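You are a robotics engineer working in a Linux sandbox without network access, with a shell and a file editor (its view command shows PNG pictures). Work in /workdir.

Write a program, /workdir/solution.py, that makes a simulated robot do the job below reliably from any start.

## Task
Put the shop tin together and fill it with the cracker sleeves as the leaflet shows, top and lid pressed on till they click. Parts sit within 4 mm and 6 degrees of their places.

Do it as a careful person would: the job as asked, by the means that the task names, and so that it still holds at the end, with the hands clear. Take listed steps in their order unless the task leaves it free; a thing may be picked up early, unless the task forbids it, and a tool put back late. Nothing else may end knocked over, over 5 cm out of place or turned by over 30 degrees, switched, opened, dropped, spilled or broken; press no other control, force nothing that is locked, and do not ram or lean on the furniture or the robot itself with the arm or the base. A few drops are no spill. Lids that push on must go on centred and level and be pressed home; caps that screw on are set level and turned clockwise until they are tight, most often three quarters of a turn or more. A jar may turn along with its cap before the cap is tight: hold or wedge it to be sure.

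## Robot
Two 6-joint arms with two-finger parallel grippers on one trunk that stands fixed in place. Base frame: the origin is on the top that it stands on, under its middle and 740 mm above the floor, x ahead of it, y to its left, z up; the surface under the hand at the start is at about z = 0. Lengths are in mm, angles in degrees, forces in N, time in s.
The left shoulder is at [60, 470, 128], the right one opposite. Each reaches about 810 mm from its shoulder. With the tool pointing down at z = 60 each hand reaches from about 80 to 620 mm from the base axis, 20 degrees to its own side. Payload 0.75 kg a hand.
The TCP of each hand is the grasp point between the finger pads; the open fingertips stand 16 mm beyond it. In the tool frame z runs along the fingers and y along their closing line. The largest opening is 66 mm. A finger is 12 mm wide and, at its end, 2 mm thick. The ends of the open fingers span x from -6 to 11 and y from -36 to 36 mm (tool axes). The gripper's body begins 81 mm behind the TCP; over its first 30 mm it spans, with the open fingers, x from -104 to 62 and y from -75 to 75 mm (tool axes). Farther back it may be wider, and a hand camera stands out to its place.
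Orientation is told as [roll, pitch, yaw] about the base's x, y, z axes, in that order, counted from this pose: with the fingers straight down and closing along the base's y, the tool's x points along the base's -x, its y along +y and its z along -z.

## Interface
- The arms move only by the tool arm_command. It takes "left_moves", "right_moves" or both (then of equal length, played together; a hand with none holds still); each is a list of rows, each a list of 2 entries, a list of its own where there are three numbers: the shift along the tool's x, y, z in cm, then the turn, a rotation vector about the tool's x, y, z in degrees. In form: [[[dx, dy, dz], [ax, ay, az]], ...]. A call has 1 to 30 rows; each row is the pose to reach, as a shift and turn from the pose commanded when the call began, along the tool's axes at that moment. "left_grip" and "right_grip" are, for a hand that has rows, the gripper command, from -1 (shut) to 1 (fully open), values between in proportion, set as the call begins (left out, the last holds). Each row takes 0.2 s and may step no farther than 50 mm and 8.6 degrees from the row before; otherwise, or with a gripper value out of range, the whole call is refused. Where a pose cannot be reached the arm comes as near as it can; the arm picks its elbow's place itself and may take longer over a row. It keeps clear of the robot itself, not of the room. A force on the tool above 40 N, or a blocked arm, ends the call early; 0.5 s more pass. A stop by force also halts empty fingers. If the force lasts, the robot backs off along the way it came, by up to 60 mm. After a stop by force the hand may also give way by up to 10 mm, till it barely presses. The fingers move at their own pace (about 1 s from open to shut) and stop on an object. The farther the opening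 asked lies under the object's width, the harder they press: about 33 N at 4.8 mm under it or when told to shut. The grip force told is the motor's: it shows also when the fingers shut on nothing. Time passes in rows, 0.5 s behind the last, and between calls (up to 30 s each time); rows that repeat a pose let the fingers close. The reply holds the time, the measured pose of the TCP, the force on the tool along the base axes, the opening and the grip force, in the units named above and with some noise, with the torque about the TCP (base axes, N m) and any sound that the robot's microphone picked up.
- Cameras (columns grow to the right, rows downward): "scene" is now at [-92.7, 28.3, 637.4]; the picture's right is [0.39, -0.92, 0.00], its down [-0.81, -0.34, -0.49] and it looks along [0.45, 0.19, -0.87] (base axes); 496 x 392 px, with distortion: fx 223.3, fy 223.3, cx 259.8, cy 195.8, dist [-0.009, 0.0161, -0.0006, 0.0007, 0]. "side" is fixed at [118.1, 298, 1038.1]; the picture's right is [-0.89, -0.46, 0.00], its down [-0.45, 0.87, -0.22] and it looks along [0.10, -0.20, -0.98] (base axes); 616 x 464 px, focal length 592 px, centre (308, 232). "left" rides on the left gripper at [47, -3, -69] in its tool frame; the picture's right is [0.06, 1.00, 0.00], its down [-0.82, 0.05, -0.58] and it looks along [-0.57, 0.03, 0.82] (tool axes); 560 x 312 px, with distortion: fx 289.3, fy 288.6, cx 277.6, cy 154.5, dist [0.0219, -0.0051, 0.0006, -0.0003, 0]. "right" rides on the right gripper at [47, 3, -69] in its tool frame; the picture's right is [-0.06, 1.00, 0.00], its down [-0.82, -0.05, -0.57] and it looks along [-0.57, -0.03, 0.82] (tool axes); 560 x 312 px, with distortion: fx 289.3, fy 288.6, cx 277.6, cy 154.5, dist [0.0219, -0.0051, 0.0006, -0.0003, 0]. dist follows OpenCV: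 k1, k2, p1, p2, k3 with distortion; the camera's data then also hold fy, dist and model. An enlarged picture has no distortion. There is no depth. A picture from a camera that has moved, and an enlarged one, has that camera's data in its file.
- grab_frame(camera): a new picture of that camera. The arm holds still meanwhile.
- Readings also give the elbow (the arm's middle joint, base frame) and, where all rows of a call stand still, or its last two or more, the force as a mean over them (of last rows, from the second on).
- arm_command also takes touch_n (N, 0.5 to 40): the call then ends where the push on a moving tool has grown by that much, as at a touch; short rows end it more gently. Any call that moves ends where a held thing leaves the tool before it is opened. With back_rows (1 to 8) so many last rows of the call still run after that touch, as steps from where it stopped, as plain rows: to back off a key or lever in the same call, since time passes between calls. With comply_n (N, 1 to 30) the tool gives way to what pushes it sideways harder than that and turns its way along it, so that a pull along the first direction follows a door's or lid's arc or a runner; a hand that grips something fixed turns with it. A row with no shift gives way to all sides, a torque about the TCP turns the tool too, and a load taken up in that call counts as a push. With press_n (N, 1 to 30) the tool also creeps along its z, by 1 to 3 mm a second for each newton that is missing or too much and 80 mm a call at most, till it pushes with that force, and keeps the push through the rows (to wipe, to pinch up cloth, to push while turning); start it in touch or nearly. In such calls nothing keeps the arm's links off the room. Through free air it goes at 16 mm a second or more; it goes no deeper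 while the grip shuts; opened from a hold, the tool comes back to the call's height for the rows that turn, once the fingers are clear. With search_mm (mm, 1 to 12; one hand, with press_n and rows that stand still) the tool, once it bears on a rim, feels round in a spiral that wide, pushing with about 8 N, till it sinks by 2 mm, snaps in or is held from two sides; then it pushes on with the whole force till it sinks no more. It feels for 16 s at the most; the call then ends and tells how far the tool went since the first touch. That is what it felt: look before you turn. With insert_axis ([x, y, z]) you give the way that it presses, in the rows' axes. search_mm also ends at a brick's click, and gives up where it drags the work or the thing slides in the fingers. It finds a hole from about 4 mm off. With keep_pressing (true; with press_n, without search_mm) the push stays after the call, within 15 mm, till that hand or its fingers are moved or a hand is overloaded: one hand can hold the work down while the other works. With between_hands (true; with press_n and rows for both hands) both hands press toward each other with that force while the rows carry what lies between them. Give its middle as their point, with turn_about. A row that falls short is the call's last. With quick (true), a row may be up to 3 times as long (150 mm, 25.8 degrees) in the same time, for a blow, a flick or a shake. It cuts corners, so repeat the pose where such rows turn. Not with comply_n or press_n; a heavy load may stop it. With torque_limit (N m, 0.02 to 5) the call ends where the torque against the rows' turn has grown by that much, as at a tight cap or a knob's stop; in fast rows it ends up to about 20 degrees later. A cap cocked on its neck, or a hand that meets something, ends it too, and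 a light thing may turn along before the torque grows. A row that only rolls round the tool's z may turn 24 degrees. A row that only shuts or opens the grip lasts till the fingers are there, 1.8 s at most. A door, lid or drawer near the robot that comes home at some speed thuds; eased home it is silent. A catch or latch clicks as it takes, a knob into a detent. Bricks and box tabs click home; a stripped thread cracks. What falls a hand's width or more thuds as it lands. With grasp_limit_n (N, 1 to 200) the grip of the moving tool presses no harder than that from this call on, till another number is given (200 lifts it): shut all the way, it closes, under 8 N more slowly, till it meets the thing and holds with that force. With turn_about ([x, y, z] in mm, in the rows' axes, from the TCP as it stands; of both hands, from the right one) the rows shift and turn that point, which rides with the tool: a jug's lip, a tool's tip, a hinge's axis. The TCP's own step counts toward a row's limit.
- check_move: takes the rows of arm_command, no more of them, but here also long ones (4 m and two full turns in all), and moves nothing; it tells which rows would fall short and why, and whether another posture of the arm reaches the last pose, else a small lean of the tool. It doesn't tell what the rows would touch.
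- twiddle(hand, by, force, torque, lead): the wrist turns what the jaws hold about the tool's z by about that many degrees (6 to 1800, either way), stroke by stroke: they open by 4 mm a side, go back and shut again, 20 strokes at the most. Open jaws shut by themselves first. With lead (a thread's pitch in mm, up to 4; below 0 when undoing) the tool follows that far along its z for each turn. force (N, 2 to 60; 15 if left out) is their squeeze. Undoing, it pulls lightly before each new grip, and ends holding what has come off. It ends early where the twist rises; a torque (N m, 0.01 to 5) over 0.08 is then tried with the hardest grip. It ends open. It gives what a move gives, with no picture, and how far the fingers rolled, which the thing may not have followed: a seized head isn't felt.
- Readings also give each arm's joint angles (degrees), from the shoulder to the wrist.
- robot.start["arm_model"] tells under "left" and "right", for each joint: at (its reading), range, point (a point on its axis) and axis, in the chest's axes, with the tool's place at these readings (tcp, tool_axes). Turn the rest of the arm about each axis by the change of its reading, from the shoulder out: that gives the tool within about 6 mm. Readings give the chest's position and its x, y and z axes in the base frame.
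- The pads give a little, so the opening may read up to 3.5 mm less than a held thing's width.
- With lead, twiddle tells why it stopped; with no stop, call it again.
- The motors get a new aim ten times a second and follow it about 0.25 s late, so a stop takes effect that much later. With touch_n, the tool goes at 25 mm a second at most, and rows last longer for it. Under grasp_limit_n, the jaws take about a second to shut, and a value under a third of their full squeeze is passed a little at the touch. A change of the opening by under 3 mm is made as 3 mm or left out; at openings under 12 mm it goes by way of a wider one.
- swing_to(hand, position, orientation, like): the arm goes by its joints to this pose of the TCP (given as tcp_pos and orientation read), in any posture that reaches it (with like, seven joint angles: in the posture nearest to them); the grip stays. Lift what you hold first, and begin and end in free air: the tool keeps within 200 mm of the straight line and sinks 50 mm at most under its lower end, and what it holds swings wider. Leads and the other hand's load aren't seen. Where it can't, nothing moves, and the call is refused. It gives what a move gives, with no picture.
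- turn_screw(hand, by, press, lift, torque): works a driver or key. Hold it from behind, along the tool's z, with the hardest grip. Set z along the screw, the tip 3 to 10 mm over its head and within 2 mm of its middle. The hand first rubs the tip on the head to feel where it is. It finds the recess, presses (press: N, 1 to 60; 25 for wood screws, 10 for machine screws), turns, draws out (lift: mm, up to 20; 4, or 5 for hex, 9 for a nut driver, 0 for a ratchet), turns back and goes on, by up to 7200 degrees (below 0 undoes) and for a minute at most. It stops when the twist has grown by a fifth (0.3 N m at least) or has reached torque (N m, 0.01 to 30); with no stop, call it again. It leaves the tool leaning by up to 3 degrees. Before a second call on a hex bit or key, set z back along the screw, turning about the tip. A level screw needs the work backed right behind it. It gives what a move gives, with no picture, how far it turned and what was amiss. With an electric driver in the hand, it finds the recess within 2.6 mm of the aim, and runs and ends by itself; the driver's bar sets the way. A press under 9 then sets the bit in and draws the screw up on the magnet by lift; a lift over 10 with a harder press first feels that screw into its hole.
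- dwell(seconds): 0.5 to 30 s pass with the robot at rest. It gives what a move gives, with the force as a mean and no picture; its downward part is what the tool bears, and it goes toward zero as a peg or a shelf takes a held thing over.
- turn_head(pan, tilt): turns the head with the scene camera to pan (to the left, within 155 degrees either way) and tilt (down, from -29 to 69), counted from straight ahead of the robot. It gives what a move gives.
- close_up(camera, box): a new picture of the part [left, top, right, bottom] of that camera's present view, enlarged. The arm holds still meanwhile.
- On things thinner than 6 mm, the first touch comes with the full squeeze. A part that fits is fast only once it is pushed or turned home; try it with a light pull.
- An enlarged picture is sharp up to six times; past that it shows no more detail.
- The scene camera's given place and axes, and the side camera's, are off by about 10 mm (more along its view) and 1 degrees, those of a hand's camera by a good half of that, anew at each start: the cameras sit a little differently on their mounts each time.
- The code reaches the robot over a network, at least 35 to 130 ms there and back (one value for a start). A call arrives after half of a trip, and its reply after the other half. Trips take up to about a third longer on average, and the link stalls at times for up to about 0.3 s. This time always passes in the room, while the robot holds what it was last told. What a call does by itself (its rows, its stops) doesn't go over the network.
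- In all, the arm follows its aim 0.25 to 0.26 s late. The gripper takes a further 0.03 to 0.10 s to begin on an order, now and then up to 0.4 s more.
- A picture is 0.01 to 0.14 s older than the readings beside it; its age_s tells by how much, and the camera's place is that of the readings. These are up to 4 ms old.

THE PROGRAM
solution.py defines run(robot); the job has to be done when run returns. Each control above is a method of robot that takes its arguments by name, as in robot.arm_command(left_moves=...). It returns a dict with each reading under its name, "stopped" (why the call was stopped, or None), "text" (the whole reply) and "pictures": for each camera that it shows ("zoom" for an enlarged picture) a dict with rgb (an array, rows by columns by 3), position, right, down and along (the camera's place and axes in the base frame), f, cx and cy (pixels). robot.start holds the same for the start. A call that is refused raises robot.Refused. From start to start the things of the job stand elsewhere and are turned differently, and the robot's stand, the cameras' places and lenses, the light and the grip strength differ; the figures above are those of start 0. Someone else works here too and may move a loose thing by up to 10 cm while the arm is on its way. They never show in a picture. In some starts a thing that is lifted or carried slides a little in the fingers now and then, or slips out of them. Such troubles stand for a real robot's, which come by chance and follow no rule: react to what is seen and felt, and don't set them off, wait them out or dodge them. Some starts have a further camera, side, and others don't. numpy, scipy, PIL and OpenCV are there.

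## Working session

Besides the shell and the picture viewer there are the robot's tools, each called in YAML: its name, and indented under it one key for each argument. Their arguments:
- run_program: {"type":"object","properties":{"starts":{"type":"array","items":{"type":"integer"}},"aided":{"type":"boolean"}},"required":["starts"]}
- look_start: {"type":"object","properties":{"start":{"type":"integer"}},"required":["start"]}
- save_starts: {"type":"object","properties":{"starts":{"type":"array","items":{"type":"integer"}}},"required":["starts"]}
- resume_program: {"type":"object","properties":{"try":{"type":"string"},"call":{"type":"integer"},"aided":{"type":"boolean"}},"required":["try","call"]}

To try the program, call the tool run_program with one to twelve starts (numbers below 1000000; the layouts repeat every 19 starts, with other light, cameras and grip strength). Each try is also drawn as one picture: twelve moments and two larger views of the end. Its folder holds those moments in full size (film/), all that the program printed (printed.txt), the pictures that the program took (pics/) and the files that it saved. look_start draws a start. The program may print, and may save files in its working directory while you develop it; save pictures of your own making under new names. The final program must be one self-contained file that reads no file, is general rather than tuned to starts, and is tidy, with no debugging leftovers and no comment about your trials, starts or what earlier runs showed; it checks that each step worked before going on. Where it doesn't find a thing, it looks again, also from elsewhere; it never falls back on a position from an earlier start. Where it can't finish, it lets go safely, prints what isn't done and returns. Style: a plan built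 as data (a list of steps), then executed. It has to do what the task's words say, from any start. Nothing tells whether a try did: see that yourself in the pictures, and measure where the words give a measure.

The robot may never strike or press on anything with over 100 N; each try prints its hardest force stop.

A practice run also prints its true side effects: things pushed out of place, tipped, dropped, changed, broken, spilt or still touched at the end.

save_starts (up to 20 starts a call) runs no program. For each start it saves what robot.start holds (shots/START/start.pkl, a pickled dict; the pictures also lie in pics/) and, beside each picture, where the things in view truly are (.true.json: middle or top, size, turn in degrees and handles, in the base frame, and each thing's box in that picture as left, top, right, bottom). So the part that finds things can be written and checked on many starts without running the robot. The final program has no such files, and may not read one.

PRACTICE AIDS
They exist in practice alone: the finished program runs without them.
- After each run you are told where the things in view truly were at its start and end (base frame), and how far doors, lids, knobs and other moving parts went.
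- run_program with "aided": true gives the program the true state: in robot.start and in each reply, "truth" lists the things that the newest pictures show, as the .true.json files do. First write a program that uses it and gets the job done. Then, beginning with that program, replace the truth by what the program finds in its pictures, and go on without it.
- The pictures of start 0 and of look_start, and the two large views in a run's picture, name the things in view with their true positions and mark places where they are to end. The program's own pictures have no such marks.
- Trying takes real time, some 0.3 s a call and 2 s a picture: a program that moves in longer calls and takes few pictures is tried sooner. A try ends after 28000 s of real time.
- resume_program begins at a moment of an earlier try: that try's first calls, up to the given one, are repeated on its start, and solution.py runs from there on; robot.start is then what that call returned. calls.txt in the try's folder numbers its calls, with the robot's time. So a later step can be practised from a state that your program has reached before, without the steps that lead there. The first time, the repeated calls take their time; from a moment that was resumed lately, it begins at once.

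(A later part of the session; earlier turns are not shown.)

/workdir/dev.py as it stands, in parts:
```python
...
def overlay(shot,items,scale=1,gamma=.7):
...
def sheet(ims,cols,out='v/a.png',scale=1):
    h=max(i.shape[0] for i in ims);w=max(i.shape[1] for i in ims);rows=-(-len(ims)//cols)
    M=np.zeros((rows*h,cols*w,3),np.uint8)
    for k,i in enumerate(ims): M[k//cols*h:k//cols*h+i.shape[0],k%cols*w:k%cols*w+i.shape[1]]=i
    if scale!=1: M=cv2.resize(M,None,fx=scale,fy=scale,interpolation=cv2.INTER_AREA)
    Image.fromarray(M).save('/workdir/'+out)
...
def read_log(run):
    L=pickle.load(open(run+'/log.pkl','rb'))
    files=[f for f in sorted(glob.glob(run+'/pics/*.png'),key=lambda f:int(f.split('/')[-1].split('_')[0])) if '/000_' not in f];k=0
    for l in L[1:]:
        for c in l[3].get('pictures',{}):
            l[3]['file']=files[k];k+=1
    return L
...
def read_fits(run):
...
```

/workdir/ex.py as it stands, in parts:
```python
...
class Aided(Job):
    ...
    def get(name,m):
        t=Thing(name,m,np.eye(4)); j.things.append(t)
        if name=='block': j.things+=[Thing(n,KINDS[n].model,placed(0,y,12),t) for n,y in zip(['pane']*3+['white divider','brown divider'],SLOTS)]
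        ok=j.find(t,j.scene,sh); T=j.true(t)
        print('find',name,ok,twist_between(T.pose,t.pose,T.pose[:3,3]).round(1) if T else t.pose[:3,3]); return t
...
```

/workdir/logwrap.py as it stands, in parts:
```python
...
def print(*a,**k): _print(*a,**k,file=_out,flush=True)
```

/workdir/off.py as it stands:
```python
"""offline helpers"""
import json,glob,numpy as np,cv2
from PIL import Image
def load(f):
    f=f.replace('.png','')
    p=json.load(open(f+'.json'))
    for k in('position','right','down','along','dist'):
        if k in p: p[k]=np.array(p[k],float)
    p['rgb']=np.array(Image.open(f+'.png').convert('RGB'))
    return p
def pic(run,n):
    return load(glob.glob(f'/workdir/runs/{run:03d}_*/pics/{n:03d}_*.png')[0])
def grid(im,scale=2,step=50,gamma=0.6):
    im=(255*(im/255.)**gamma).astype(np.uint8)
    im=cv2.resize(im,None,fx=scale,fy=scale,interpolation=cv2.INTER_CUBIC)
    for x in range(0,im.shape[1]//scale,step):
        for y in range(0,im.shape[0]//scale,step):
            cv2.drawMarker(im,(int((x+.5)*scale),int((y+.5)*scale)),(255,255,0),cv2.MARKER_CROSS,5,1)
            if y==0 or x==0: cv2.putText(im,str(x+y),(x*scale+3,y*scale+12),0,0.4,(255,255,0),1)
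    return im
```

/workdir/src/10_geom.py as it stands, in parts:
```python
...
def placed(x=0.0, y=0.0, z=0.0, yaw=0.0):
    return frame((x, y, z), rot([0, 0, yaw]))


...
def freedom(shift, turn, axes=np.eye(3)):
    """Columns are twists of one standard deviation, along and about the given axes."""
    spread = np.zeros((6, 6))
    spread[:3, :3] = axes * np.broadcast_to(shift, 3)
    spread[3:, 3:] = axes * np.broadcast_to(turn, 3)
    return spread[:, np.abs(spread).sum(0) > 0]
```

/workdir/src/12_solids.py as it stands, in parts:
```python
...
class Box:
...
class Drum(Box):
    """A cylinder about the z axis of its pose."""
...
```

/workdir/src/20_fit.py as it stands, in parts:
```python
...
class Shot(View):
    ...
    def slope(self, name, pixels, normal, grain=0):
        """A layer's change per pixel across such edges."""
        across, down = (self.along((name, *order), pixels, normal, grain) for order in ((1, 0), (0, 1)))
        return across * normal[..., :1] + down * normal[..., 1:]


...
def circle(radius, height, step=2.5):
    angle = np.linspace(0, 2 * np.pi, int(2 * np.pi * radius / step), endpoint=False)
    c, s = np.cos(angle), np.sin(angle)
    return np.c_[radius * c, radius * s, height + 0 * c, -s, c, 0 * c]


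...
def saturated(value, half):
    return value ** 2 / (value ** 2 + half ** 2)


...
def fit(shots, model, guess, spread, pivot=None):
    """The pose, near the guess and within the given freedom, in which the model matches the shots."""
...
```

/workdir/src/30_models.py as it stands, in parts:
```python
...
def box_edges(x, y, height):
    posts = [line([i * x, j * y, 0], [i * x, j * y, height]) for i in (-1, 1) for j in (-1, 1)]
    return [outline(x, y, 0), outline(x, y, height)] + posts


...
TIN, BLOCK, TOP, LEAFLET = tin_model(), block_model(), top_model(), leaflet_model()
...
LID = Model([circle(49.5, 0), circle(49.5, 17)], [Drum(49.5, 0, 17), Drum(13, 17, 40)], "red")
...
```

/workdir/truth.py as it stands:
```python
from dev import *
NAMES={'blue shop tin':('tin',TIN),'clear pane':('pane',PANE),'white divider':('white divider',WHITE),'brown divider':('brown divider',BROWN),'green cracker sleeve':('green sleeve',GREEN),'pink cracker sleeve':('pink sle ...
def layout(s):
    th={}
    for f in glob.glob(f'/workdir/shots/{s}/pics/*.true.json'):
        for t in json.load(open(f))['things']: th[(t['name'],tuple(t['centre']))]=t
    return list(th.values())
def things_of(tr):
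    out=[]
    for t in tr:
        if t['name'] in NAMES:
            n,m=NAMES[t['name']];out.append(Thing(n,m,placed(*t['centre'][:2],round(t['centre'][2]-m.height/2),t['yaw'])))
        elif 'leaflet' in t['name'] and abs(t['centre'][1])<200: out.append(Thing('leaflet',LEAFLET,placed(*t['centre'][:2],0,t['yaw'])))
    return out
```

View /workdir/v/a.png

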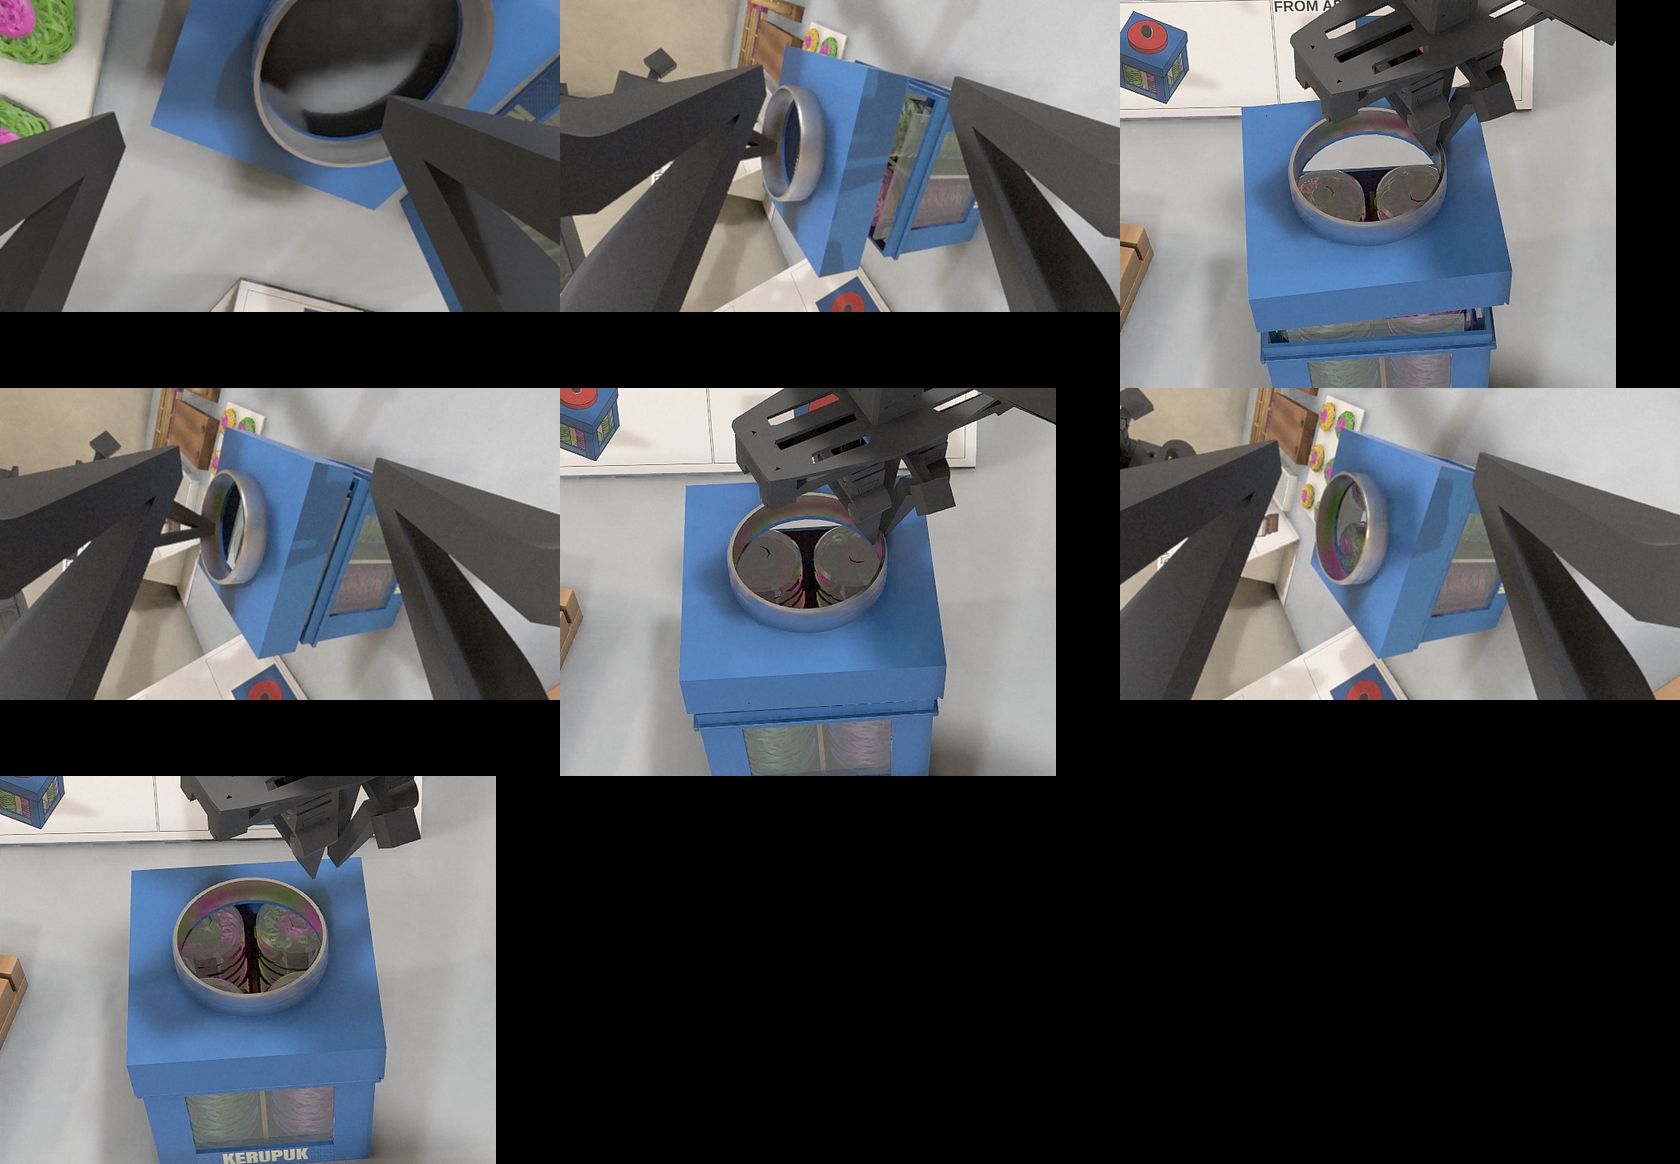

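View /workdir/v/b.png

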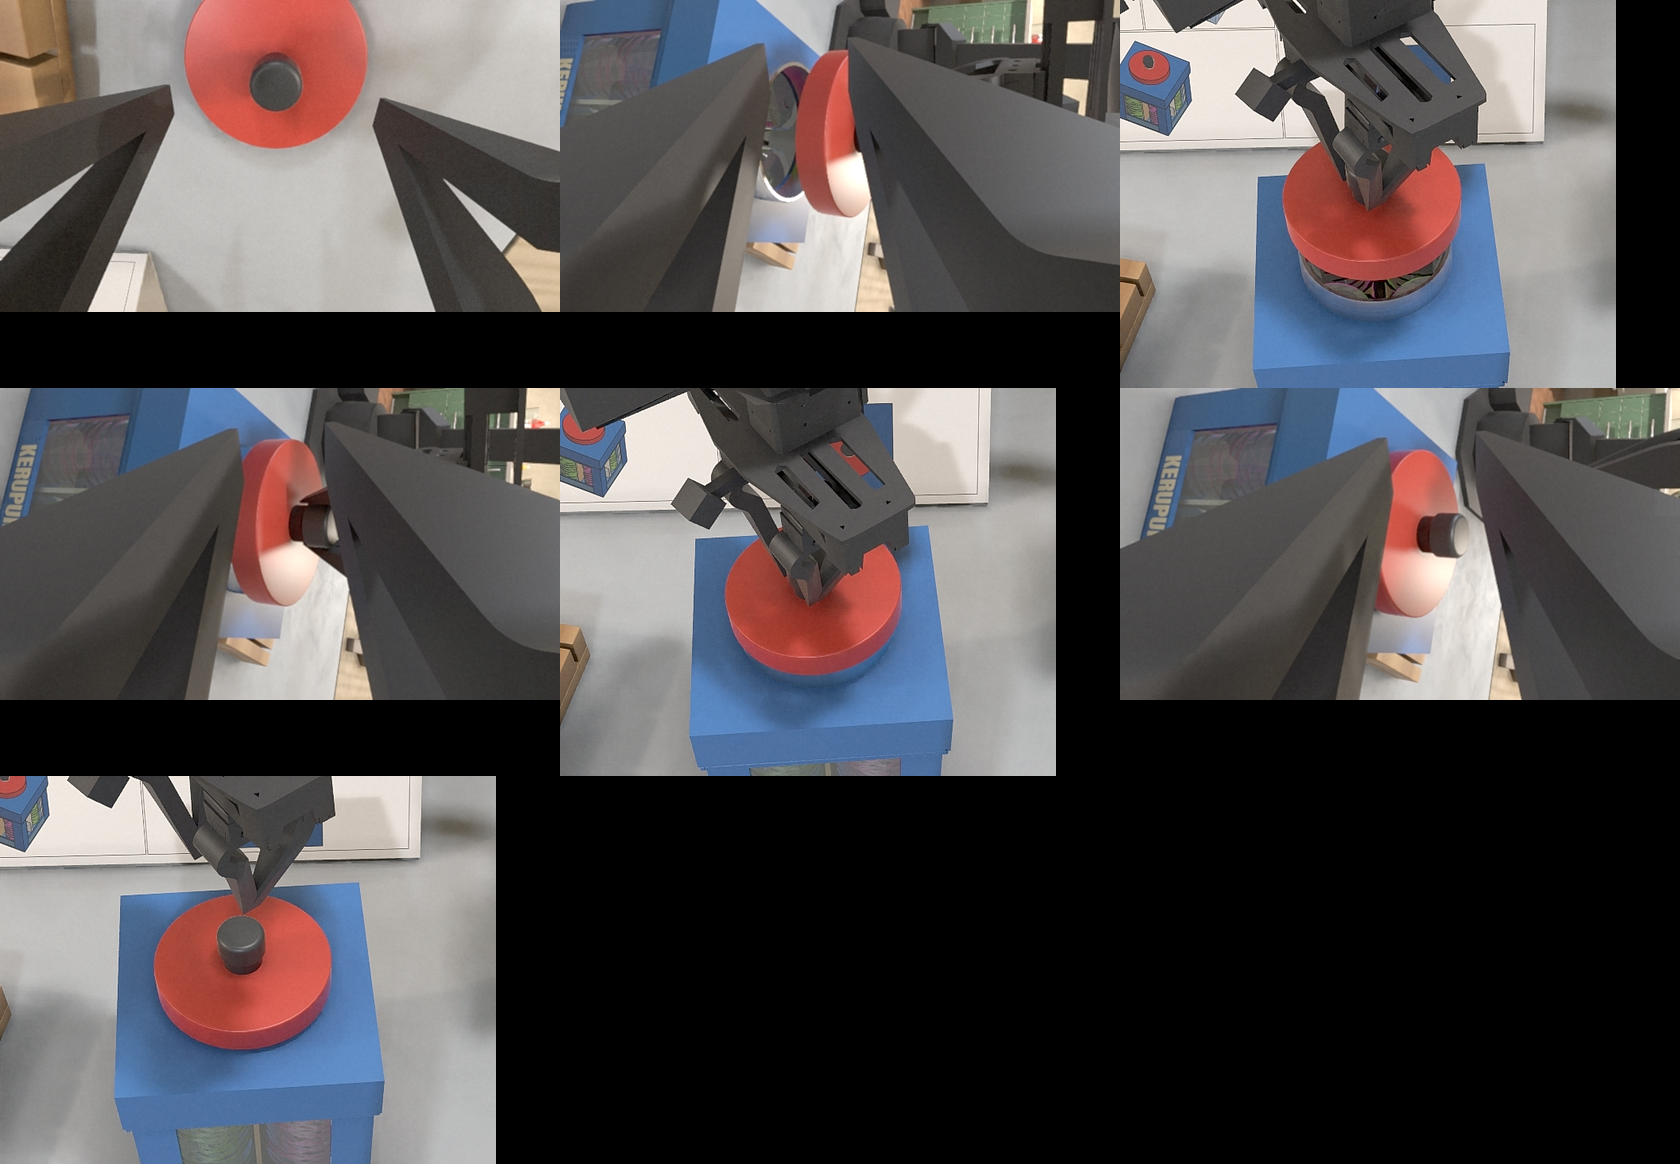

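```bash
cd /workdir && cat > t8.py <<'E'
from dev import *
L,F=read_fits('010')
class Any(Model):
    def evidence(self, shot, pixels, normal, air, scale):
        s=np.linalg.norm(shot.slope("tone", pixels, normal), axis=-1); return s,saturated(s,.13)
def top(w=72,h=35,ro=44,ri=41.5,H=51):
    collar=[Box([ri+.1,-5.5,h],[ro-.4,5.5,H-.2],placed(yaw=y)) for y in range(0,360,15)]
    return Any(box_edges(w,w,h)+[circle(ro,H),circle(ri,H),circle(ro,h)],[Box([-w,-w,0],[w,w,h])]+collar,'blue')
def lid(r=49.5,h=17,k=13,H=40,n=29):
    return Any([circle(r,0),circle(r,h),circle(k,H),circle(k,n)],[Drum(r,0,h),Drum(k,n,H),Drum(k-2,h,n)],'red')
import sys
def opt(make,p,idx,rng):
    S=[F[k]['load']() for k in idx];P=[F[k]['fit'].pose for k in idx]
    def sc(p):
        m=make(**p);R=[fit(s,m,q,freedom(2.5,1)) for s,q in zip(S,P)];return np.mean([r.score for r in R]),R
    for it in range(2):
        for n,vals in rng.items():
            vals=vals if it==0 else p[n]+np.array([-1,-.5,0,.5,1])
            r=[sc({**p,n:v}) for v in vals];b=int(np.argmax([x[0] for x in r]));p[n]=float(vals[b]);P=[x.pose for x in r[b][1]]
            print(n,p[n],np.round([x[0] for x in r],3),flush=True)
    print([q[:3,3].round(1) for q in P])
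    m=make(**p);sheet([overlay(sh,[(m,q)]) for s,q in zip(S,P) for sh in s][:6],3,'v/%s.png'%make.__name__)
if sys.argv[1]=='top': opt(top,dict(w=72,h=35,ro=44,ri=41.5,H=51),[2,4,17],dict(h=np.arange(26,38,2.),H=np.arange(44,54,2.),ro=np.arange(41,47,1.),ri=np.arange(38,44,1.),w=np.arange(70,74,1.)))
else: opt(lid,dict(r=49.5,h=17,k=13,H=40,n=29),[20,22,35],dict(h=np.arange(12,21,1.5),r=np.arange(47,52,1.),H=np.arange(35,44,1.5),k=np.arange(10,15,1.),n=np.arange(20,32,2.)))
E
(timeout 550 python t8.py top > v/top.txt &  timeout 550 python t8.py lid > v/lid.txt; wait); cat v/top.txt v/lid.txt; nproc
```

```text
h 32.0 [0.482 0.497 0.534 0.592 0.591 0.55 ]
H 50.0 [0.485 0.528 0.535 0.608 0.585]
ro 42.0 [0.616 0.636 0.585 0.608 0.583 0.532]
ri 42.0 [0.569 0.575 0.574 0.594 0.679 0.63 ]
w 72.0 [0.527 0.584 0.678 0.577]
h 32.0 [0.627 0.659 0.678 0.668 0.632]
H 50.0 [0.607 0.652 0.678 0.675 0.645]
ro 42.0 [0.611 0.671 0.678 0.619 0.608]
ri 42.0 [0.594 0.636 0.678 0.658 0.63 ]
w 72.0 [0.584 0.64  0.678 0.634 0.577]
[array([307.1,  37.2, 147.2]), array([306.3,  37.5, 125.1]), array([308.2,  39.3, 108.2])]
h 15.0 [0.524 0.568 0.658 0.645 0.591 0.556]
r 49.0 [0.487 0.539 0.691 0.549 0.501]
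H 38.0 [0.67  0.683 0.693 0.687 0.683 0.682]
k 12.0 [0.692 0.689 0.695 0.693 0.676]
n 24.0 [0.699 0.701 0.716 0.695 0.695 0.696]
h 16.0 [0.636 0.674 0.716 0.754 0.766]
r 49.0 [0.614 0.69  0.766 0.672 0.589]
H 38.5 [0.744 0.756 0.766 0.768 0.764]
k 12.5 [0.755 0.758 0.769 0.77  0.757]
n 25.0 [0.766 0.77  0.77  0.77  0.78 ]
[array([308.2,  38.7, 184.6]), array([309.1,  39.2, 157.6]), array([309.4,  39.1, 142.8])]
2
```

```bash
cd /workdir && python - <<'E'
from dev import *
L,F=read_fits('010')
s=F[17]['load']()[1]; a=overlay(s,[],2)[130:700,200:850]
s=F[2]['load']()[0]; b=overlay(s,[],2)[50:620,330:980]
s=F[35]['load']()[0]; c=overlay(s,[],3)[100:670,650:1300]
s=F[35]['load']()[1]; d=overlay(s,[],2)[180:750,200:850]
sheet([a,b,c,d],2)
E
```

```text
(no output)
```

View /workdir/v/a.png

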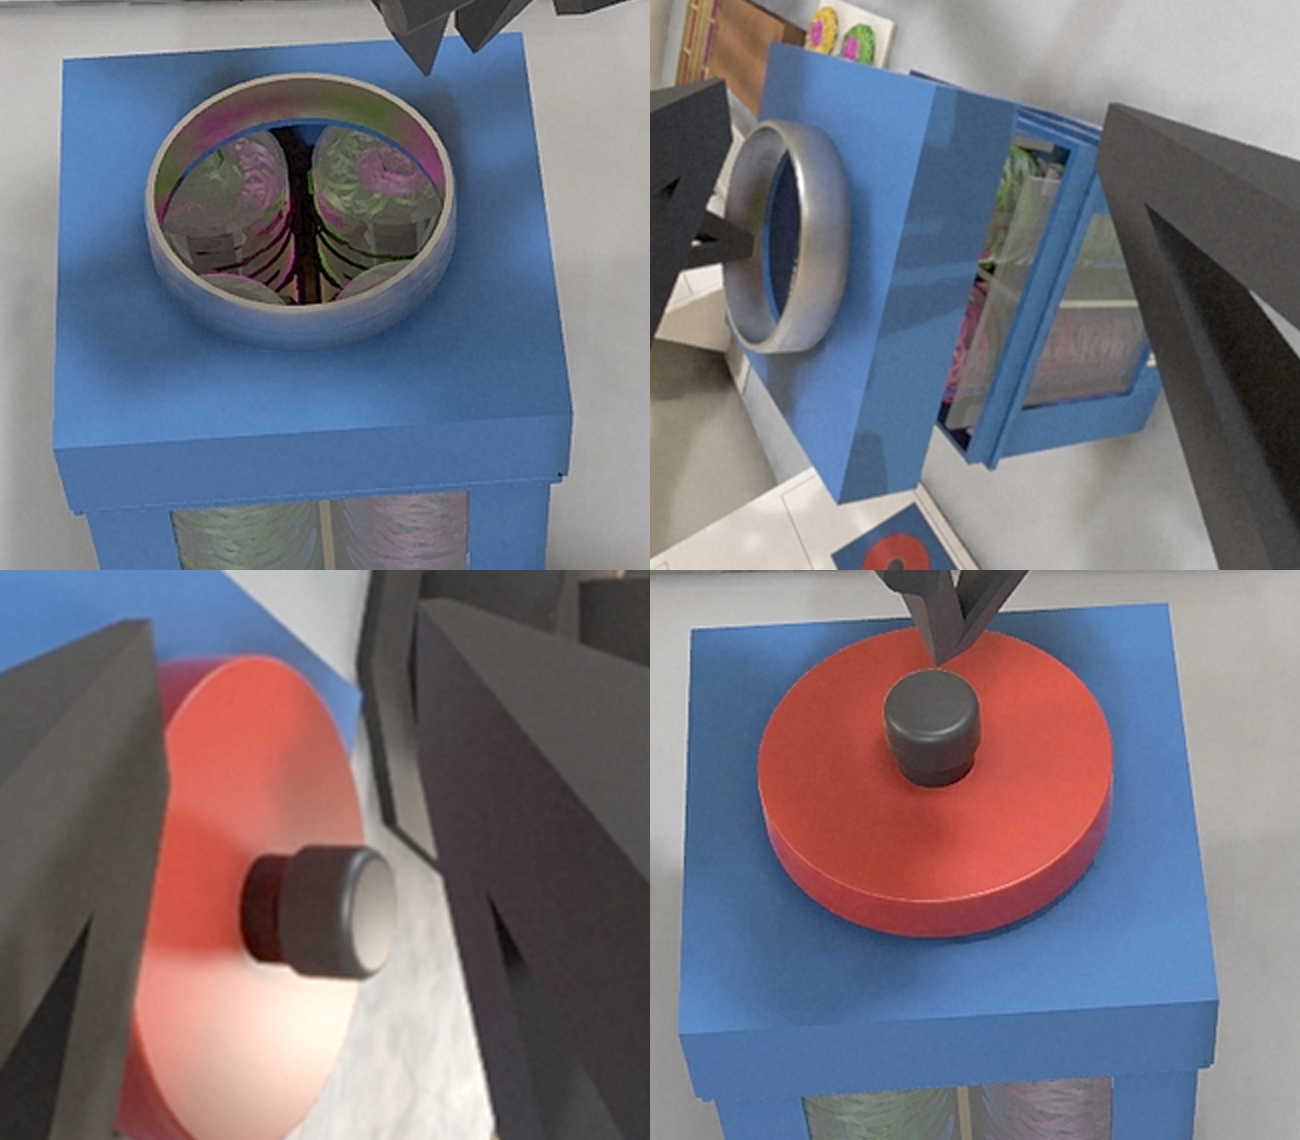

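```bash
cd /workdir && python - <<'E'
from dev import *
L,F=read_fits('010')
last=None
for n,name,kw,r,dt in L:
    tr={t['name']:t for t in r.get('truth',[])}
    s=[(tr[k]['centre'],tr[k]['tilt'],tr[k]['foot_top_z'],tr[k]['yaw']) if k in tr else None for k in ('blue tin top','red tin lid')]
    h=[x for x in r.get('text','').split('\n') if 'heard' in x]
    if (s!=last and any(s)) or h: print(n,name,kw.get('press_n',''),s,h)
    if any(s): last=s
E
cat runs/010_start0/printed.txt | tail -30 | cut -c1-300
```

```text
0 start  [([303.0, -140.0, 26.0], 0, [0.0, 51.0], 1.0), ([355.0, 440.0, 20.0], 0, [0.0, 40.0], -2.0)] []
17 arm_command  [([301.0, -141.0, 26.0], 0, [0.0, 52.0], 4.0), ([355.0, 440.0, 20.0], 0, [0.0, 40.0], -2.0)] []
18 dwell  [([302.0, -140.0, 27.0], 0, [1.0, 53.0], 4.0), ([355.0, 440.0, 20.0], 0, [0.0, 40.0], -2.0)] []
19 arm_command  [([300.0, -142.0, 51.0], 1, [25.0, 78.0], 4.0), ([355.0, 440.0, 20.0], 0, [0.0, 40.0], -2.0)] []
20 arm_command  [([301.0, -142.0, 194.0], 0, [168.0, 220.0], 4.0), ([355.0, 440.0, 20.0], 0, [0.0, 40.0], -2.0)] []
21 arm_command  [([310.0, 38.0, 168.0], 1, [141.0, 194.0], 6.0), ([355.0, 440.0, 20.0], 0, [0.0, 40.0], -2.0)] []
22 arm_command  [([310.0, 39.0, 168.0], 1, [141.0, 194.0], 6.0), ([355.0, 440.0, 20.0], 0, [0.0, 40.0], -2.0)] []
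23 arm_command  [([311.0, 39.0, 164.0], 1, [138.0, 191.0], 7.0), ([355.0, 440.0, 20.0], 0, [0.0, 40.0], -2.0)] []
24 arm_command  [([311.0, 40.0, 171.0], 0, [145.0, 198.0], 7.0), ([355.0, 440.0, 20.0], 0, [0.0, 40.0], -2.0)] []
25 arm_command  [([311.0, 41.0, 171.0], 0, [145.0, 197.0], 7.0), ([355.0, 440.0, 20.0], 0, [0.0, 40.0], -2.0)] []
26 arm_command  [([310.0, 39.0, 170.0], 0, [145.0, 196.0], 7.0), ([355.0, 440.0, 20.0], 0, [0.0, 40.0], -2.0)] []
27 dwell  [([310.0, 39.0, 171.0], 0, [145.0, 196.0], 7.0), ([355.0, 440.0, 20.0], 0, [0.0, 40.0], -2.0)] []
32 arm_command  [([310.0, 39.0, 148.0], 1, [121.0, 174.0], 4.0), ([355.0, 440.0, 20.0], 0, [0.0, 40.0], -2.0)] []
33 arm_command  [([309.0, 39.0, 148.0], 1, [122.0, 175.0], 4.0), ([355.0, 440.0, 20.0], 0, [0.0, 40.0], -2.0)] []
34 arm_command  [([309.0, 39.0, 149.0], 1, [122.0, 176.0], 3.0), ([355.0, 440.0, 20.0], 0, [0.0, 40.0], -2.0)] []
35 arm_command  [([308.0, 40.0, 148.0], 1, [120.0, 175.0], 4.0), ([355.0, 440.0, 20.0], 0, [0.0, 40.0], -2.0)] []
36 arm_command  [([309.0, 39.0, 143.0], 1, [116.0, 170.0], 3.0), ([355.0, 440.0, 20.0], 0, [0.0, 40.0], -2.0)] []
37 arm_command  [([310.0, 39.0, 154.0], 1, [126.0, 181.0], 3.0), ([355.0, 440.0, 20.0], 0, [0.0, 40.0], -2.0)] []
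38 arm_command  [([310.0, 39.0, 149.0], 1, [121.0, 176.0], 4.0), ([355.0, 440.0, 20.0], 0, [0.0, 40.0], -2.0)] []
39 dwell  [([309.0, 39.0, 149.0], 1, [122.0, 177.0], 4.0), ([355.0, 440.0, 20.0], 0, [0.0, 40.0], -2.0)] []
44 arm_command  [([309.0, 39.0, 146.0], 1, [119.0, 173.0], 4.0), ([355.0, 440.0, 20.0], 0, [0.0, 40.0], -2.0)] []
45 arm_command  [([308.0, 39.0, 141.0], 1, [114.0, 167.0], 4.0), ([355.0, 440.0, 20.0], 0, [0.0, 40.0], -2.0)] []
46 arm_command  [([311.0, 40.0, 137.0], 1, [111.0, 163.0], 4.0), ([355.0, 440.0, 20.0], 0, [0.0, 40.0], -2.0)] []
47 arm_command  [([310.0, 39.0, 134.0], 1, [107.0, 161.0], 4.0), ([355.0, 440.0, 20.0], 0, [0.0, 40.0], -2.0)] []
48 arm_command  [([310.0, 39.0, 133.0], 1, [106.0, 160.0], 4.0), ([355.0, 440.0, 20.0], 0, [0.0, 40.0], -2.0)] []
49 arm_command  [([311.0, 40.0, 132.0], 1, [105.0, 158.0], 4.0), ([355.0, 440.0, 20.0], 0, [0.0, 40.0], -2.0)] []
56 arm_command 6 [([310.0, 39.0, 132.0], 0, [106.0, 158.0], 3.0), ([355.0, 440.0, 20.0], 0, [0.0, 40.0], -2.0)] []
58 close_up  [([310.0, 40.0, 132.0], 0, [106.0, 158.0], 3.0), ([355.0, 440.0, 20.0], 0, [0.0, 40.0], -2.0)] []
61 arm_command 12 [([311.0, 40.0, 132.0], 1, [105.0, 158.0], 4.0), ([355.0, 440.0, 20.0], 0, [0.0, 40.0], -2.0)] []
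71 arm_command 24 [([311.0, 41.0, 131.0], 0, [105.0, 158.0], 4.0), ([355.0, 440.0, 20.0], 0, [0.0, 40.0], -2.0)] []
76 arm_command 30 [([312.0, 42.0, 131.0], 0, [105.0, 158.0], 4.0), ([355.0, 440.0, 20.0], 0, [0.0, 40.0], -2.0)] []
81 swing_to  [([312.0, 41.0, 131.0], 1, [105.0, 158.0], 4.0), ([355.0, 440.0, 20.0], 0, [0.0, 40.0], -2.0)] []
82 arm_command  [([312.0, 40.0, 132.0], 1, [105.0, 160.0], 4.0), ([355.0, 440.0, 20.0], 0, [0.0, 40.0], -2.0)] []
84 arm_command  [([312.0, 41.0, 132.0], 0, [106.0, 157.0], 4.0), ([355.0, 440.0, 20.0], 0, [0.0, 40.0], -2.0)] []
99 arm_command  [([312.0, 41.0, 132.0], 0, [106.0, 157.0], 4.0), ([355.0, 439.0, 20.0], 0, [0.0, 40.0], -2.0)] []
100 dwell  [([312.0, 41.0, 132.0], 0, [106.0, 157.0], 4.0), ([354.0, 439.0, 20.0], 0, [0.0, 40.0], -2.0)] []
101 arm_command  [([312.0, 41.0, 132.0], 0, [106.0, 157.0], 4.0), ([355.0, 440.0, 50.0], 0, [30.0, 71.0], -2.0)] []
102 arm_command  [([312.0, 41.0, 132.0], 0, [106.0, 157.0], 4.0), ([353.0, 438.0, 192.0], 0, [172.0, 213.0], -1.0)] []
103 arm_command  [([312.0, 41.0, 132.0], 0, [106.0, 157.0], 4.0), ([310.0, 39.0, 207.0], 1, [187.0, 228.0], -58.0)] []
104 arm_command  [([312.0, 41.0, 132.0], 0, [106.0, 157.0], 4.0), ([310.0, 39.0, 208.0], 1, [187.0, 229.0], -58.0)] []
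105 arm_command  [([312.0, 41.0, 132.0], 0, [106.0, 157.0], 4.0), ([311.0, 40.0, 205.0], 0, [184.0, 225.0], -58.0)] []
106 arm_command  [([312.0, 41.0, 132.0], 0, [106.0, 157.0], 4.0), ([312.0, 40.0, 201.0], 0, [181.0, 221.0], -59.0)] []
107 arm_command  [([312.0, 41.0, 132.0], 0, [106.0, 157.0], 4.0), ([312.0, 39.0, 203.0], 0, [183.0, 223.0], -59.0)] []
108 arm_command  [([312.0, 41.0, 132.0], 0, [106.0, 157.0], 4.0), ([311.0, 39.0, 205.0], 1, [184.0, 226.0], -58.0)] []
109 arm_command  [([312.0, 41.0, 132.0], 0, [106.0, 157.0], 4.0), ([314.0, 43.0, 205.0], 0, [185.0, 226.0], -57.0)] []
110 arm_command  [([312.0, 41.0, 132.0], 0, [106.0, 157.0], 4.0), ([312.0, 40.0, 207.0], 1, [187.0, 228.0], -58.0)] []
111 arm_command  [([312.0, 41.0, 132.0], 0, [106.0, 157.0], 4.0), ([311.0, 40.0, 205.0], 0, [185.0, 226.0], -58.0)] []
112 dwell  [([312.0, 41.0, 132.0], 0, [106.0, 157.0], 4.0), ([311.0, 40.0, 205.0], 0, [184.0, 225.0], -58.0)] []
117 arm_command  [([312.0, 41.0, 132.0], 0, [106.0, 157.0], 4.0), ([312.0, 40.0, 178.0], 3, [155.0, 201.0], -58.0)] []
118 arm_command  [([312.0, 41.0, 132.0], 0, [106.0, 157.0], 3.0), ([313.0, 41.0, 178.0], 3, [155.0, 201.0], -58.0)] []
119 arm_command  [([312.0, 41.0, 132.0], 0, [106.0, 157.0], 3.0), ([312.0, 41.0, 178.0], 3, [155.0, 201.0], -58.0)] []
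121 arm_command  [([312.0, 41.0, 132.0], 0, [106.0, 157.0], 4.0), ([311.0, 40.0, 177.0], 2, [155.0, 200.0], -58.0)] []
122 arm_command  [([312.0, 41.0, 132.0], 0, [106.0, 157.0], 3.0), ([311.0, 41.0, 177.0], 2, [155.0, 200.0], -58.0)] []
123 dwell  [([312.0, 41.0, 132.0], 0, [106.0, 157.0], 3.0), ([311.0, 41.0, 178.0], 2, [155.0, 200.0], -58.0)] []
128 arm_command  [([312.0, 41.0, 132.0], 0, [106.0, 157.0], 3.0), ([311.0, 42.0, 178.0], 2, [157.0, 200.0], -58.0)] []
129 arm_command  [([312.0, 41.0, 132.0], 0, [106.0, 157.0], 3.0), ([311.0, 41.0, 178.0], 2, [156.0, 199.0], -58.0)] []
131 arm_command  [([312.0, 41.0, 132.0], 0, [106.0, 157.0], 3.0), ([310.0, 40.0, 178.0], 2, [156.0, 200.0], -58.0)] []
132 arm_command  [([312.0, 41.0, 132.0], 0, [106.0, 157.0], 3.0), ([310.0, 41.0, 178.0], 2, [157.0, 200.0], -58.0)] []
133 arm_command  [([311.0, 41.0, 132.0], 0, [106.0, 157.0], 3.0), ([311.0, 41.0, 177.0], 2, [155.0, 199.0], -58.0)] []
134 arm_command  [([311.0, 41.0, 132.0], 0, [106.0, 157.0], 3.0), ([311.0, 41.0, 172.0], 2, [150.0, 194.0], -58.0)] []
135 arm_command  [([311.0, 41.0, 132.0], 0, [106.0, 157.0], 3.0), ([311.0, 41.0, 166.0], 2, [144.0, 188.0], -58.0)] []
137 arm_command  [([311.0, 40.0, 132.0], 0, [106.0, 157.0], 3.0), ([312.0, 40.0, 165.0], 1, [143.0, 186.0], -58.0)] []
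138 arm_command  [([312.0, 40.0, 132.0], 0, [106.0, 157.0], 3.0), ([312.0, 40.0, 164.0], 1, [143.0, 185.0], -58.0)] []
144 arm_command 6 [([312.0, 41.0, 132.0], 0, [106.0, 157.0], 3.0), ([312.0, 40.0, 165.0], 0, [144.0, 185.0], -58.0)] []
149 arm_command 12 [([312.0, 40.0, 132.0], 0, [106.0, 157.0], 3.0), ([312.0, 40.0, 164.0], 0, [144.0, 185.0], -58.0)] []
154 arm_command 18 [([312.0, 40.0, 132.0], 0, [106.0, 157.0], 3.0), ([312.0, 40.0, 164.0], 0, [144.0, 184.0], -58.0)] ['heard: snap']
159 arm_command 24 [([312.0, 40.0, 131.0], 0, [105.0, 156.0], 3.0), ([312.0, 40.0, 163.0], 0, [143.0, 183.0], -58.0)] ['heard: snap']
```

```bash
cd /workdir && python - <<'E'
from dev import *
import collections
L=read_log('runs/009_start0')
T=collections.defaultdict(lambda:[0,0,0]);c=0
for n,name,kw,r,dt in L[1:]:
    k=name+('/'+kw['camera'] if 'camera' in kw else '')
    T[k][0]+=1;T[k][1]+=dt;T[k][2]+=r.get('clock',c)-c;c=r.get('clock',c)
for k,v in T.items(): print(k,np.round(v,1))
rows=sum(len(kw.get('left_moves',kw.get('right_moves',[]))) for n,name,kw,r,dt in L);print(rows)
print([l[3]['text'] for l in L if l[1]=='arm_command'][50][:1500])
print(L[60][3].keys())
E
grep -v "down\|cand" runs/009_start0/out.txt | cut -c1-170 | head -70
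```

```text
arm_command [441.  905.7 979.5]
turn_head [1.  1.1 1.4]
close_up/scene [87.  68.8  0. ]
close_up/left [20.  14.2  0. ]
close_up/right [50.  47.1  0. ]
dwell [54.  60.9 62.9]
3060
clock: 200.0
left_tcp_pos: [249.4, 46.5, 233.6]
left_orientation: [-3.3, 0.5, -88.9]
left_force: [4.7, -10.3, 3.3]
left_mean force: [5.83, -12.31, 4.73]
left_torque: [-0.19, -0.08, -0.04]
left_opening: 1.9
left_grip_force: 32.8
left_joint angles: [64.7, 23.7, 0.0, 55.9, 2.9, 102.2, -23.7]
left_elbow: [135.0, 312.0, 379.0]
right_tcp_pos: [302.5, -126.1, 212.4]
right_orientation: [81.8, 33.3, 41.3]
right_force: [-2.6, -1.2, 0.5]
right_mean force: [-2.22, -1.72, 1.31]
right_torque: [-0.04, 0.02, 0.12]
right_opening: 66.0
right_grip_force: 0.1
right_joint angles: [28.1, 23.3, 0.0, 95.4, 75.2, 102.0, 2.2]
right_elbow: [213.1, -388.0, 379.9]
left joints allow a turn about the tool's z of: [150.0, -190.0]
chest position: [0.1, 0.2, 128.0]
chest axes: [[1.0, 0.0, 0.0], [0.0, 1.0, 0.0], [0.0, 0.0, 1.0]]
head pan, tilt: [0.0, 55.1]
dict_keys(['stopped', 'text', '4.45 times; it has an f, cx and cy of its own', 'truth', 'pictures', 'file'])
find tin True [ 5.9  2.7  0.   0.   0.  90.8]
find leaflet True [623.36 131.5    0.  ]
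turns [0.58 0.61 0.59 0.69]
calib [ 0.8  1.6  3.7  0.9  1.8  1.1  1.5 20.5  1.2  1.2  1.8  1.1  1.   1.5] 110.53520917892456 137.7 tin [-2.65 -0.88  0.    0.    0.   -0.55]
scene [-14.05   5.82  10.86  -0.05   0.14  -1.2 ] [0.96 1.01 1.04]
left [-4.14  1.25 -3.1   0.45  0.07 -0.12  1.99  0.74 -0.91 -3.04 -1.04  2.36] [0.92 0.93 0.94]
right [-7.46 -0.02 12.84  0.46  0.24  0.32 -0.07 -0.25  0.29 -0.41  0.91  3.32] [1.03 1.04 1.05]
find top True [-4.3 -0.5 -1.   0.   0.  -0.8]
find lid True [-1.2 -2.8  0.   0.   0.   2. ]
find block True [299.96 282.44   0.  ]
find pink sleeve True [-0.6 -3.   0.   0.   0.  81. ]
find green sleeve True [-4.3  0.9  0.   0.   0.  95. ]
find pink sleeve True [-1.8 -3.2  0.   0.   0.  82. ]
find green sleeve True [  -1.7   -1.9    0.    -0.    -0.  -122. ]
the front pane left tilt 0 drop 14.0 call 89 clock 137.7 real 151
  confirm block 0.66 203 [ 2.8  1.4  0.   0.   0.  -0. ] true-fit [-1.7 -0.9  0. ]
  watch tin 0.52 [ 0.5 -0.1  0.1] pane 0.42 303 [-0.2 -0.2  1.9 -0.4 -0.1  0.3] true-assumed [2.1 1.3 2. ] open 1.9
  watch tin 0.49 [0.1 0.  0. ] pane 0.31 317 [ 0.1  2.  -0.5 -0.3 -0.4 -0.4] true-assumed [ 2.9  0.5 -0.2] open 1.9
  check pane 0.53 104 [-0.2 -1.5 -0.6 -0.1 -0.2  0.2] true-assumed [ 1.5 -0.4  0. ]
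the right pane left tilt 36 drop 16.0 call 151 clock 249.5 real 267
  confirm block 0.69 339 [ 0.9 -0.4  0.   0.   0.  -0.2] true-fit [-2.6 -0.4  0. ]
  watch tin 0.46 [ 0.2 -0.7  0.5] pane 0.45 119 [ 0.3  2.8  2.   0.5 -0.3  0.2] true-assumed [2.9 2.8 2.3] open 1.9
  watch tin 0.46 [-0. -0. -0.] pane 0.53 133 [ 0.1 -1.   1.3 -0.5 -0.   0. ] true-assumed [3.  0.4 1.7] open 1.9
  check pane 0.37 48 [ 0.1 -0.9  0.8  0.5  0.4  0.1] true-assumed [3.7 0.  0. ]
the left pane left tilt 0 drop 14.0 call 210 clock 345.2 real 380
  confirm block 0.62 248 [-1.9 -1.3  0.   0.   0.   0.1] true-fit [-0.7  0.8  0. ]
  watch tin 0.61 [-0.1 -0.4 -0. ] pane 0.48 286 [-2.7  0.8  1.5 -0.3 -0.   0. ] true-assumed [-0.1  2.3  1. ] open 1.9
  watch tin 0.57 [-0. -0. -0.] pane 0.5 293 [-0.1 -0.3  0.2  0.1  0.  -0. ] true-assumed [ 2.   0.4 -0. ] open 1.9
  check pane 0.3 138 [-2.2 -0.9  1.5  0.2  0.6  1. ] true-assumed [1.2 1.6 0. ]
the white divider left tilt 0 drop 0.0 call 274 clock 444.9 real 497
  confirm block 0.56 264 [-0.4 -0.8  0.   0.   0.   0.1] true-fit [-0.3  2.6  0. ]
  watch tin 0.45 [ 0.3 -0.9  0.1] white divider 0.75 277 [-0.7  1.2  1.9 -0.4  0.1 -0.1] true-assumed [1.2 2.5 2.7] open 1.8
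  watch tin 0.43 [0.  0.1 0. ] white divider 0.65 319 [ 0.1 -0.3 -0.4 -0.2 -0.2 -0. ] true-assumed [ 2.5  1.1 -0.3] open 1.8
  check white divider 0.59 268 [ 0.3 -1.3 -0.2 -0.  -0.1 -0.1] true-assumed [ 1.7 -0.1  0. ]
the brown divider left tilt 0 drop 0.0 call 337 clock 545.4 real 611
  confirm block 0.5 300 [-1.5  0.7  0.   0.   0.  -0.5] true-fit [-0.9  2.   0. ]
  watch tin 0.51 [-0.2 -0.2 -0.1] brown divider 0.56 309 [-4.5  0.4 -0.9 -0.4  2.2  0.1] true-assumed [-0.3  2.4 -0.6] open 1.8
  watch tin 0.51 [ 0. -0. -0.] brown divider 0.58 300 [ 0.1 -0.2  0.6 -0.1  0.  -0.1] true-assumed [2.9 1.3 0.6] open 1.8
  check brown divider 0.36 237 [ 0.6 -0.4  0.1  0.2 -0.1  0.3] true-assumed [1.9 0.1 0. ]
the pink sleeve at the back left left tilt 12 drop 4.0 call 407 clock 656.0 real 733
  confirm pink sleeve 0.31 72 [ 0.5 -1.3  0.   0.   0.   0. ] true-fit [0.1 4.3 0. ]
  watch tin 0.45 [0.  0.2 0. ] pink sleeve 0.39 248 [ 0.4 -0.3  0.8 -0.6 -0.9  0. ] true-assumed [ 2.   2.1 -1.4] open 46.1
  watch tin 0.46 [-0.  -0.1 -0. ] pink sleeve 0.38 251 [-0.2  0.1 -1.1  0.  -0.1  0. ] true-assumed [ 2.9  2.3 -1.2] open 46.1
  check pink sleeve 0.27 142 [-1.7  1.   2.5  1.4  0.8 -0. ] true-assumed [ 3.  -0.1  0. ]
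the pink sleeve at the front right right tilt 12 drop 12.0 call 469 clock 753.7 real 841
  confirm pink sleeve 0.29 63 [-2.6  0.5  0.   0.   0.   0. ] true-fit [4.4 2.6 0. ]
  watch tin 0.37 [-0.4  0.   0. ] pink sleeve 0.36 234 [ 2.5  0.5 -0.8 -0.2  0.3 -0. ] true-assumed [ 4.9  2.  -1.7] open 44.6
  watch tin 0.37 [0. 0. 0.] pink sleeve 0.37 234 [-0.4  0.1 -1.6 -0.   0.2 -0. ] true-assumed [ 1.3  0.9 -0.2] open 44.6
  check pink sleeve 0.3 163 [-2.9 -1.6  2.1 -0.9  1.  -0. ] true-assumed [3.1 1.1 0. ]
the green sleeve at the back right left tilt 24 drop 8.0 call 540 clock 863.8 real 960
  confirm green sleeve 0.34 64 [-0.5 -2.6  0.   0.   0.   0. ] true-fit [2.1 4.6 0. ]
  watch tin 0.43 [0.5 0.2 0.1] green sleeve 0.47 214 [-0.1  2.9 -0.4  0.  -0.5  0. ] true-assumed [2.1 4.3 0.6] open 45.8
  watch tin 0.43 [-0.   0.1  0.1] green sleeve 0.46 221 [-0.3 -0.5  0.7 -0.2  0.2 -0. ] true-assumed [2.7 1.6 0.6] open 45.8
  check green sleeve 0.31 160 [ 0.3 -1.6  2.1 -1.8  0.3 -0. ] true-assumed [2.6 3.4 0. ]
the green sleeve at the front left left tilt 0 drop 14.0 call 600 clock 958.3 real 1067
  confirm green sleeve 0.29 50 [-0.5  0.   0.   0.   0.   0. ] true-fit [ 4.9 -0.9  0. ]
  watch tin 0.45 [-0.2 -0.3 -0.2] green sleeve 0.45 241 [-0.4  3.7  0.5  1.4 -1.1  0. ] true-assumed [1.8 2.8 0.3] open 45.0
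  watch tin 0.45 [-0.  0.  0.] green sleeve 0.44 254 [ 0.3 -0.3 -0.7 -0.2 -0.3  0. ] true-assumed [3.4 0.8 0.4] open 45.0
  check green sleeve 0.28 173 [-0.2 -2.   0.9  0.7 -0.  -0. ] true-assumed [ 2.1 -1.8  0. ]
[[ 0.21 -1.02 -0.81 -0.19 -0.2  -0.18]
 [ 0.24  0.69 -0.07  0.26  0.28  0.21]]
[[ 0.54 -0.46 -0.86 -0.7   0.14  0.56]
 [ 0.73  1.31 -0.33 -0.07  0.29  0.69]]
```

```bash
cd /workdir
head -3 runs/010_start0/calls.txt; sed -n '735,760p' runs/010_start0/calls.txt | cut -c1-100; python - <<'E'
import pickle
print(pickle.load(open('/workdir/runs/010_start0/statetop.pkl','rb'))['n'])
from truth import *
import collections
D=collections.defaultdict(list)
for s in range(19):
    for t in layout(s):
        if t['name'] not in NAMES: D[t['name']].append(t['centre'][:2]+[t['foot_top_z'][1]]+t['size'][:2])
for k,v in D.items():
    v=np.array(v);print(k,len(v),v.min(0),v.max(0))
E
```

```text
1 3.4 s arm_command
2 7.6 s arm_command
3 9.0 s turn_head
735 1139.0 s arm_command
736 1140.1 s dwell
737 1142.1 s arm_command
738 1143.9 s arm_command
739 1145.0 s dwell
740 1145.1 s close_up
741 1145.1 s close_up
742 1149.9 s arm_command
743 1154.5 s arm_command
744 1155.5 s arm_command
745 1158.0 s arm_command
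746 1160.8 s arm_command
747 1161.9 s dwell
748 1161.9 s close_up
749 1163.6 s arm_command
750 1165.2 s arm_command
751 1167.2 s arm_command
752 1169.0 s arm_command
753 1170.6 s dwell
754 1172.6 s arm_command
755 1175.4 s arm_command
756 1179.7 s arm_command
757 1184.6 s arm_command
758 1186.0 s arm_command
759 1187.3 s arm_command
760 1188.7 s arm_command
91
small green cracker 50 [ 221. -385.   20.   55.   55.] [ 441. -285.   20.   55.   55.]
tin leaflet 8 [582.  -4. 265. 420. 193.] [642. 112. 265. 420. 193.]
```

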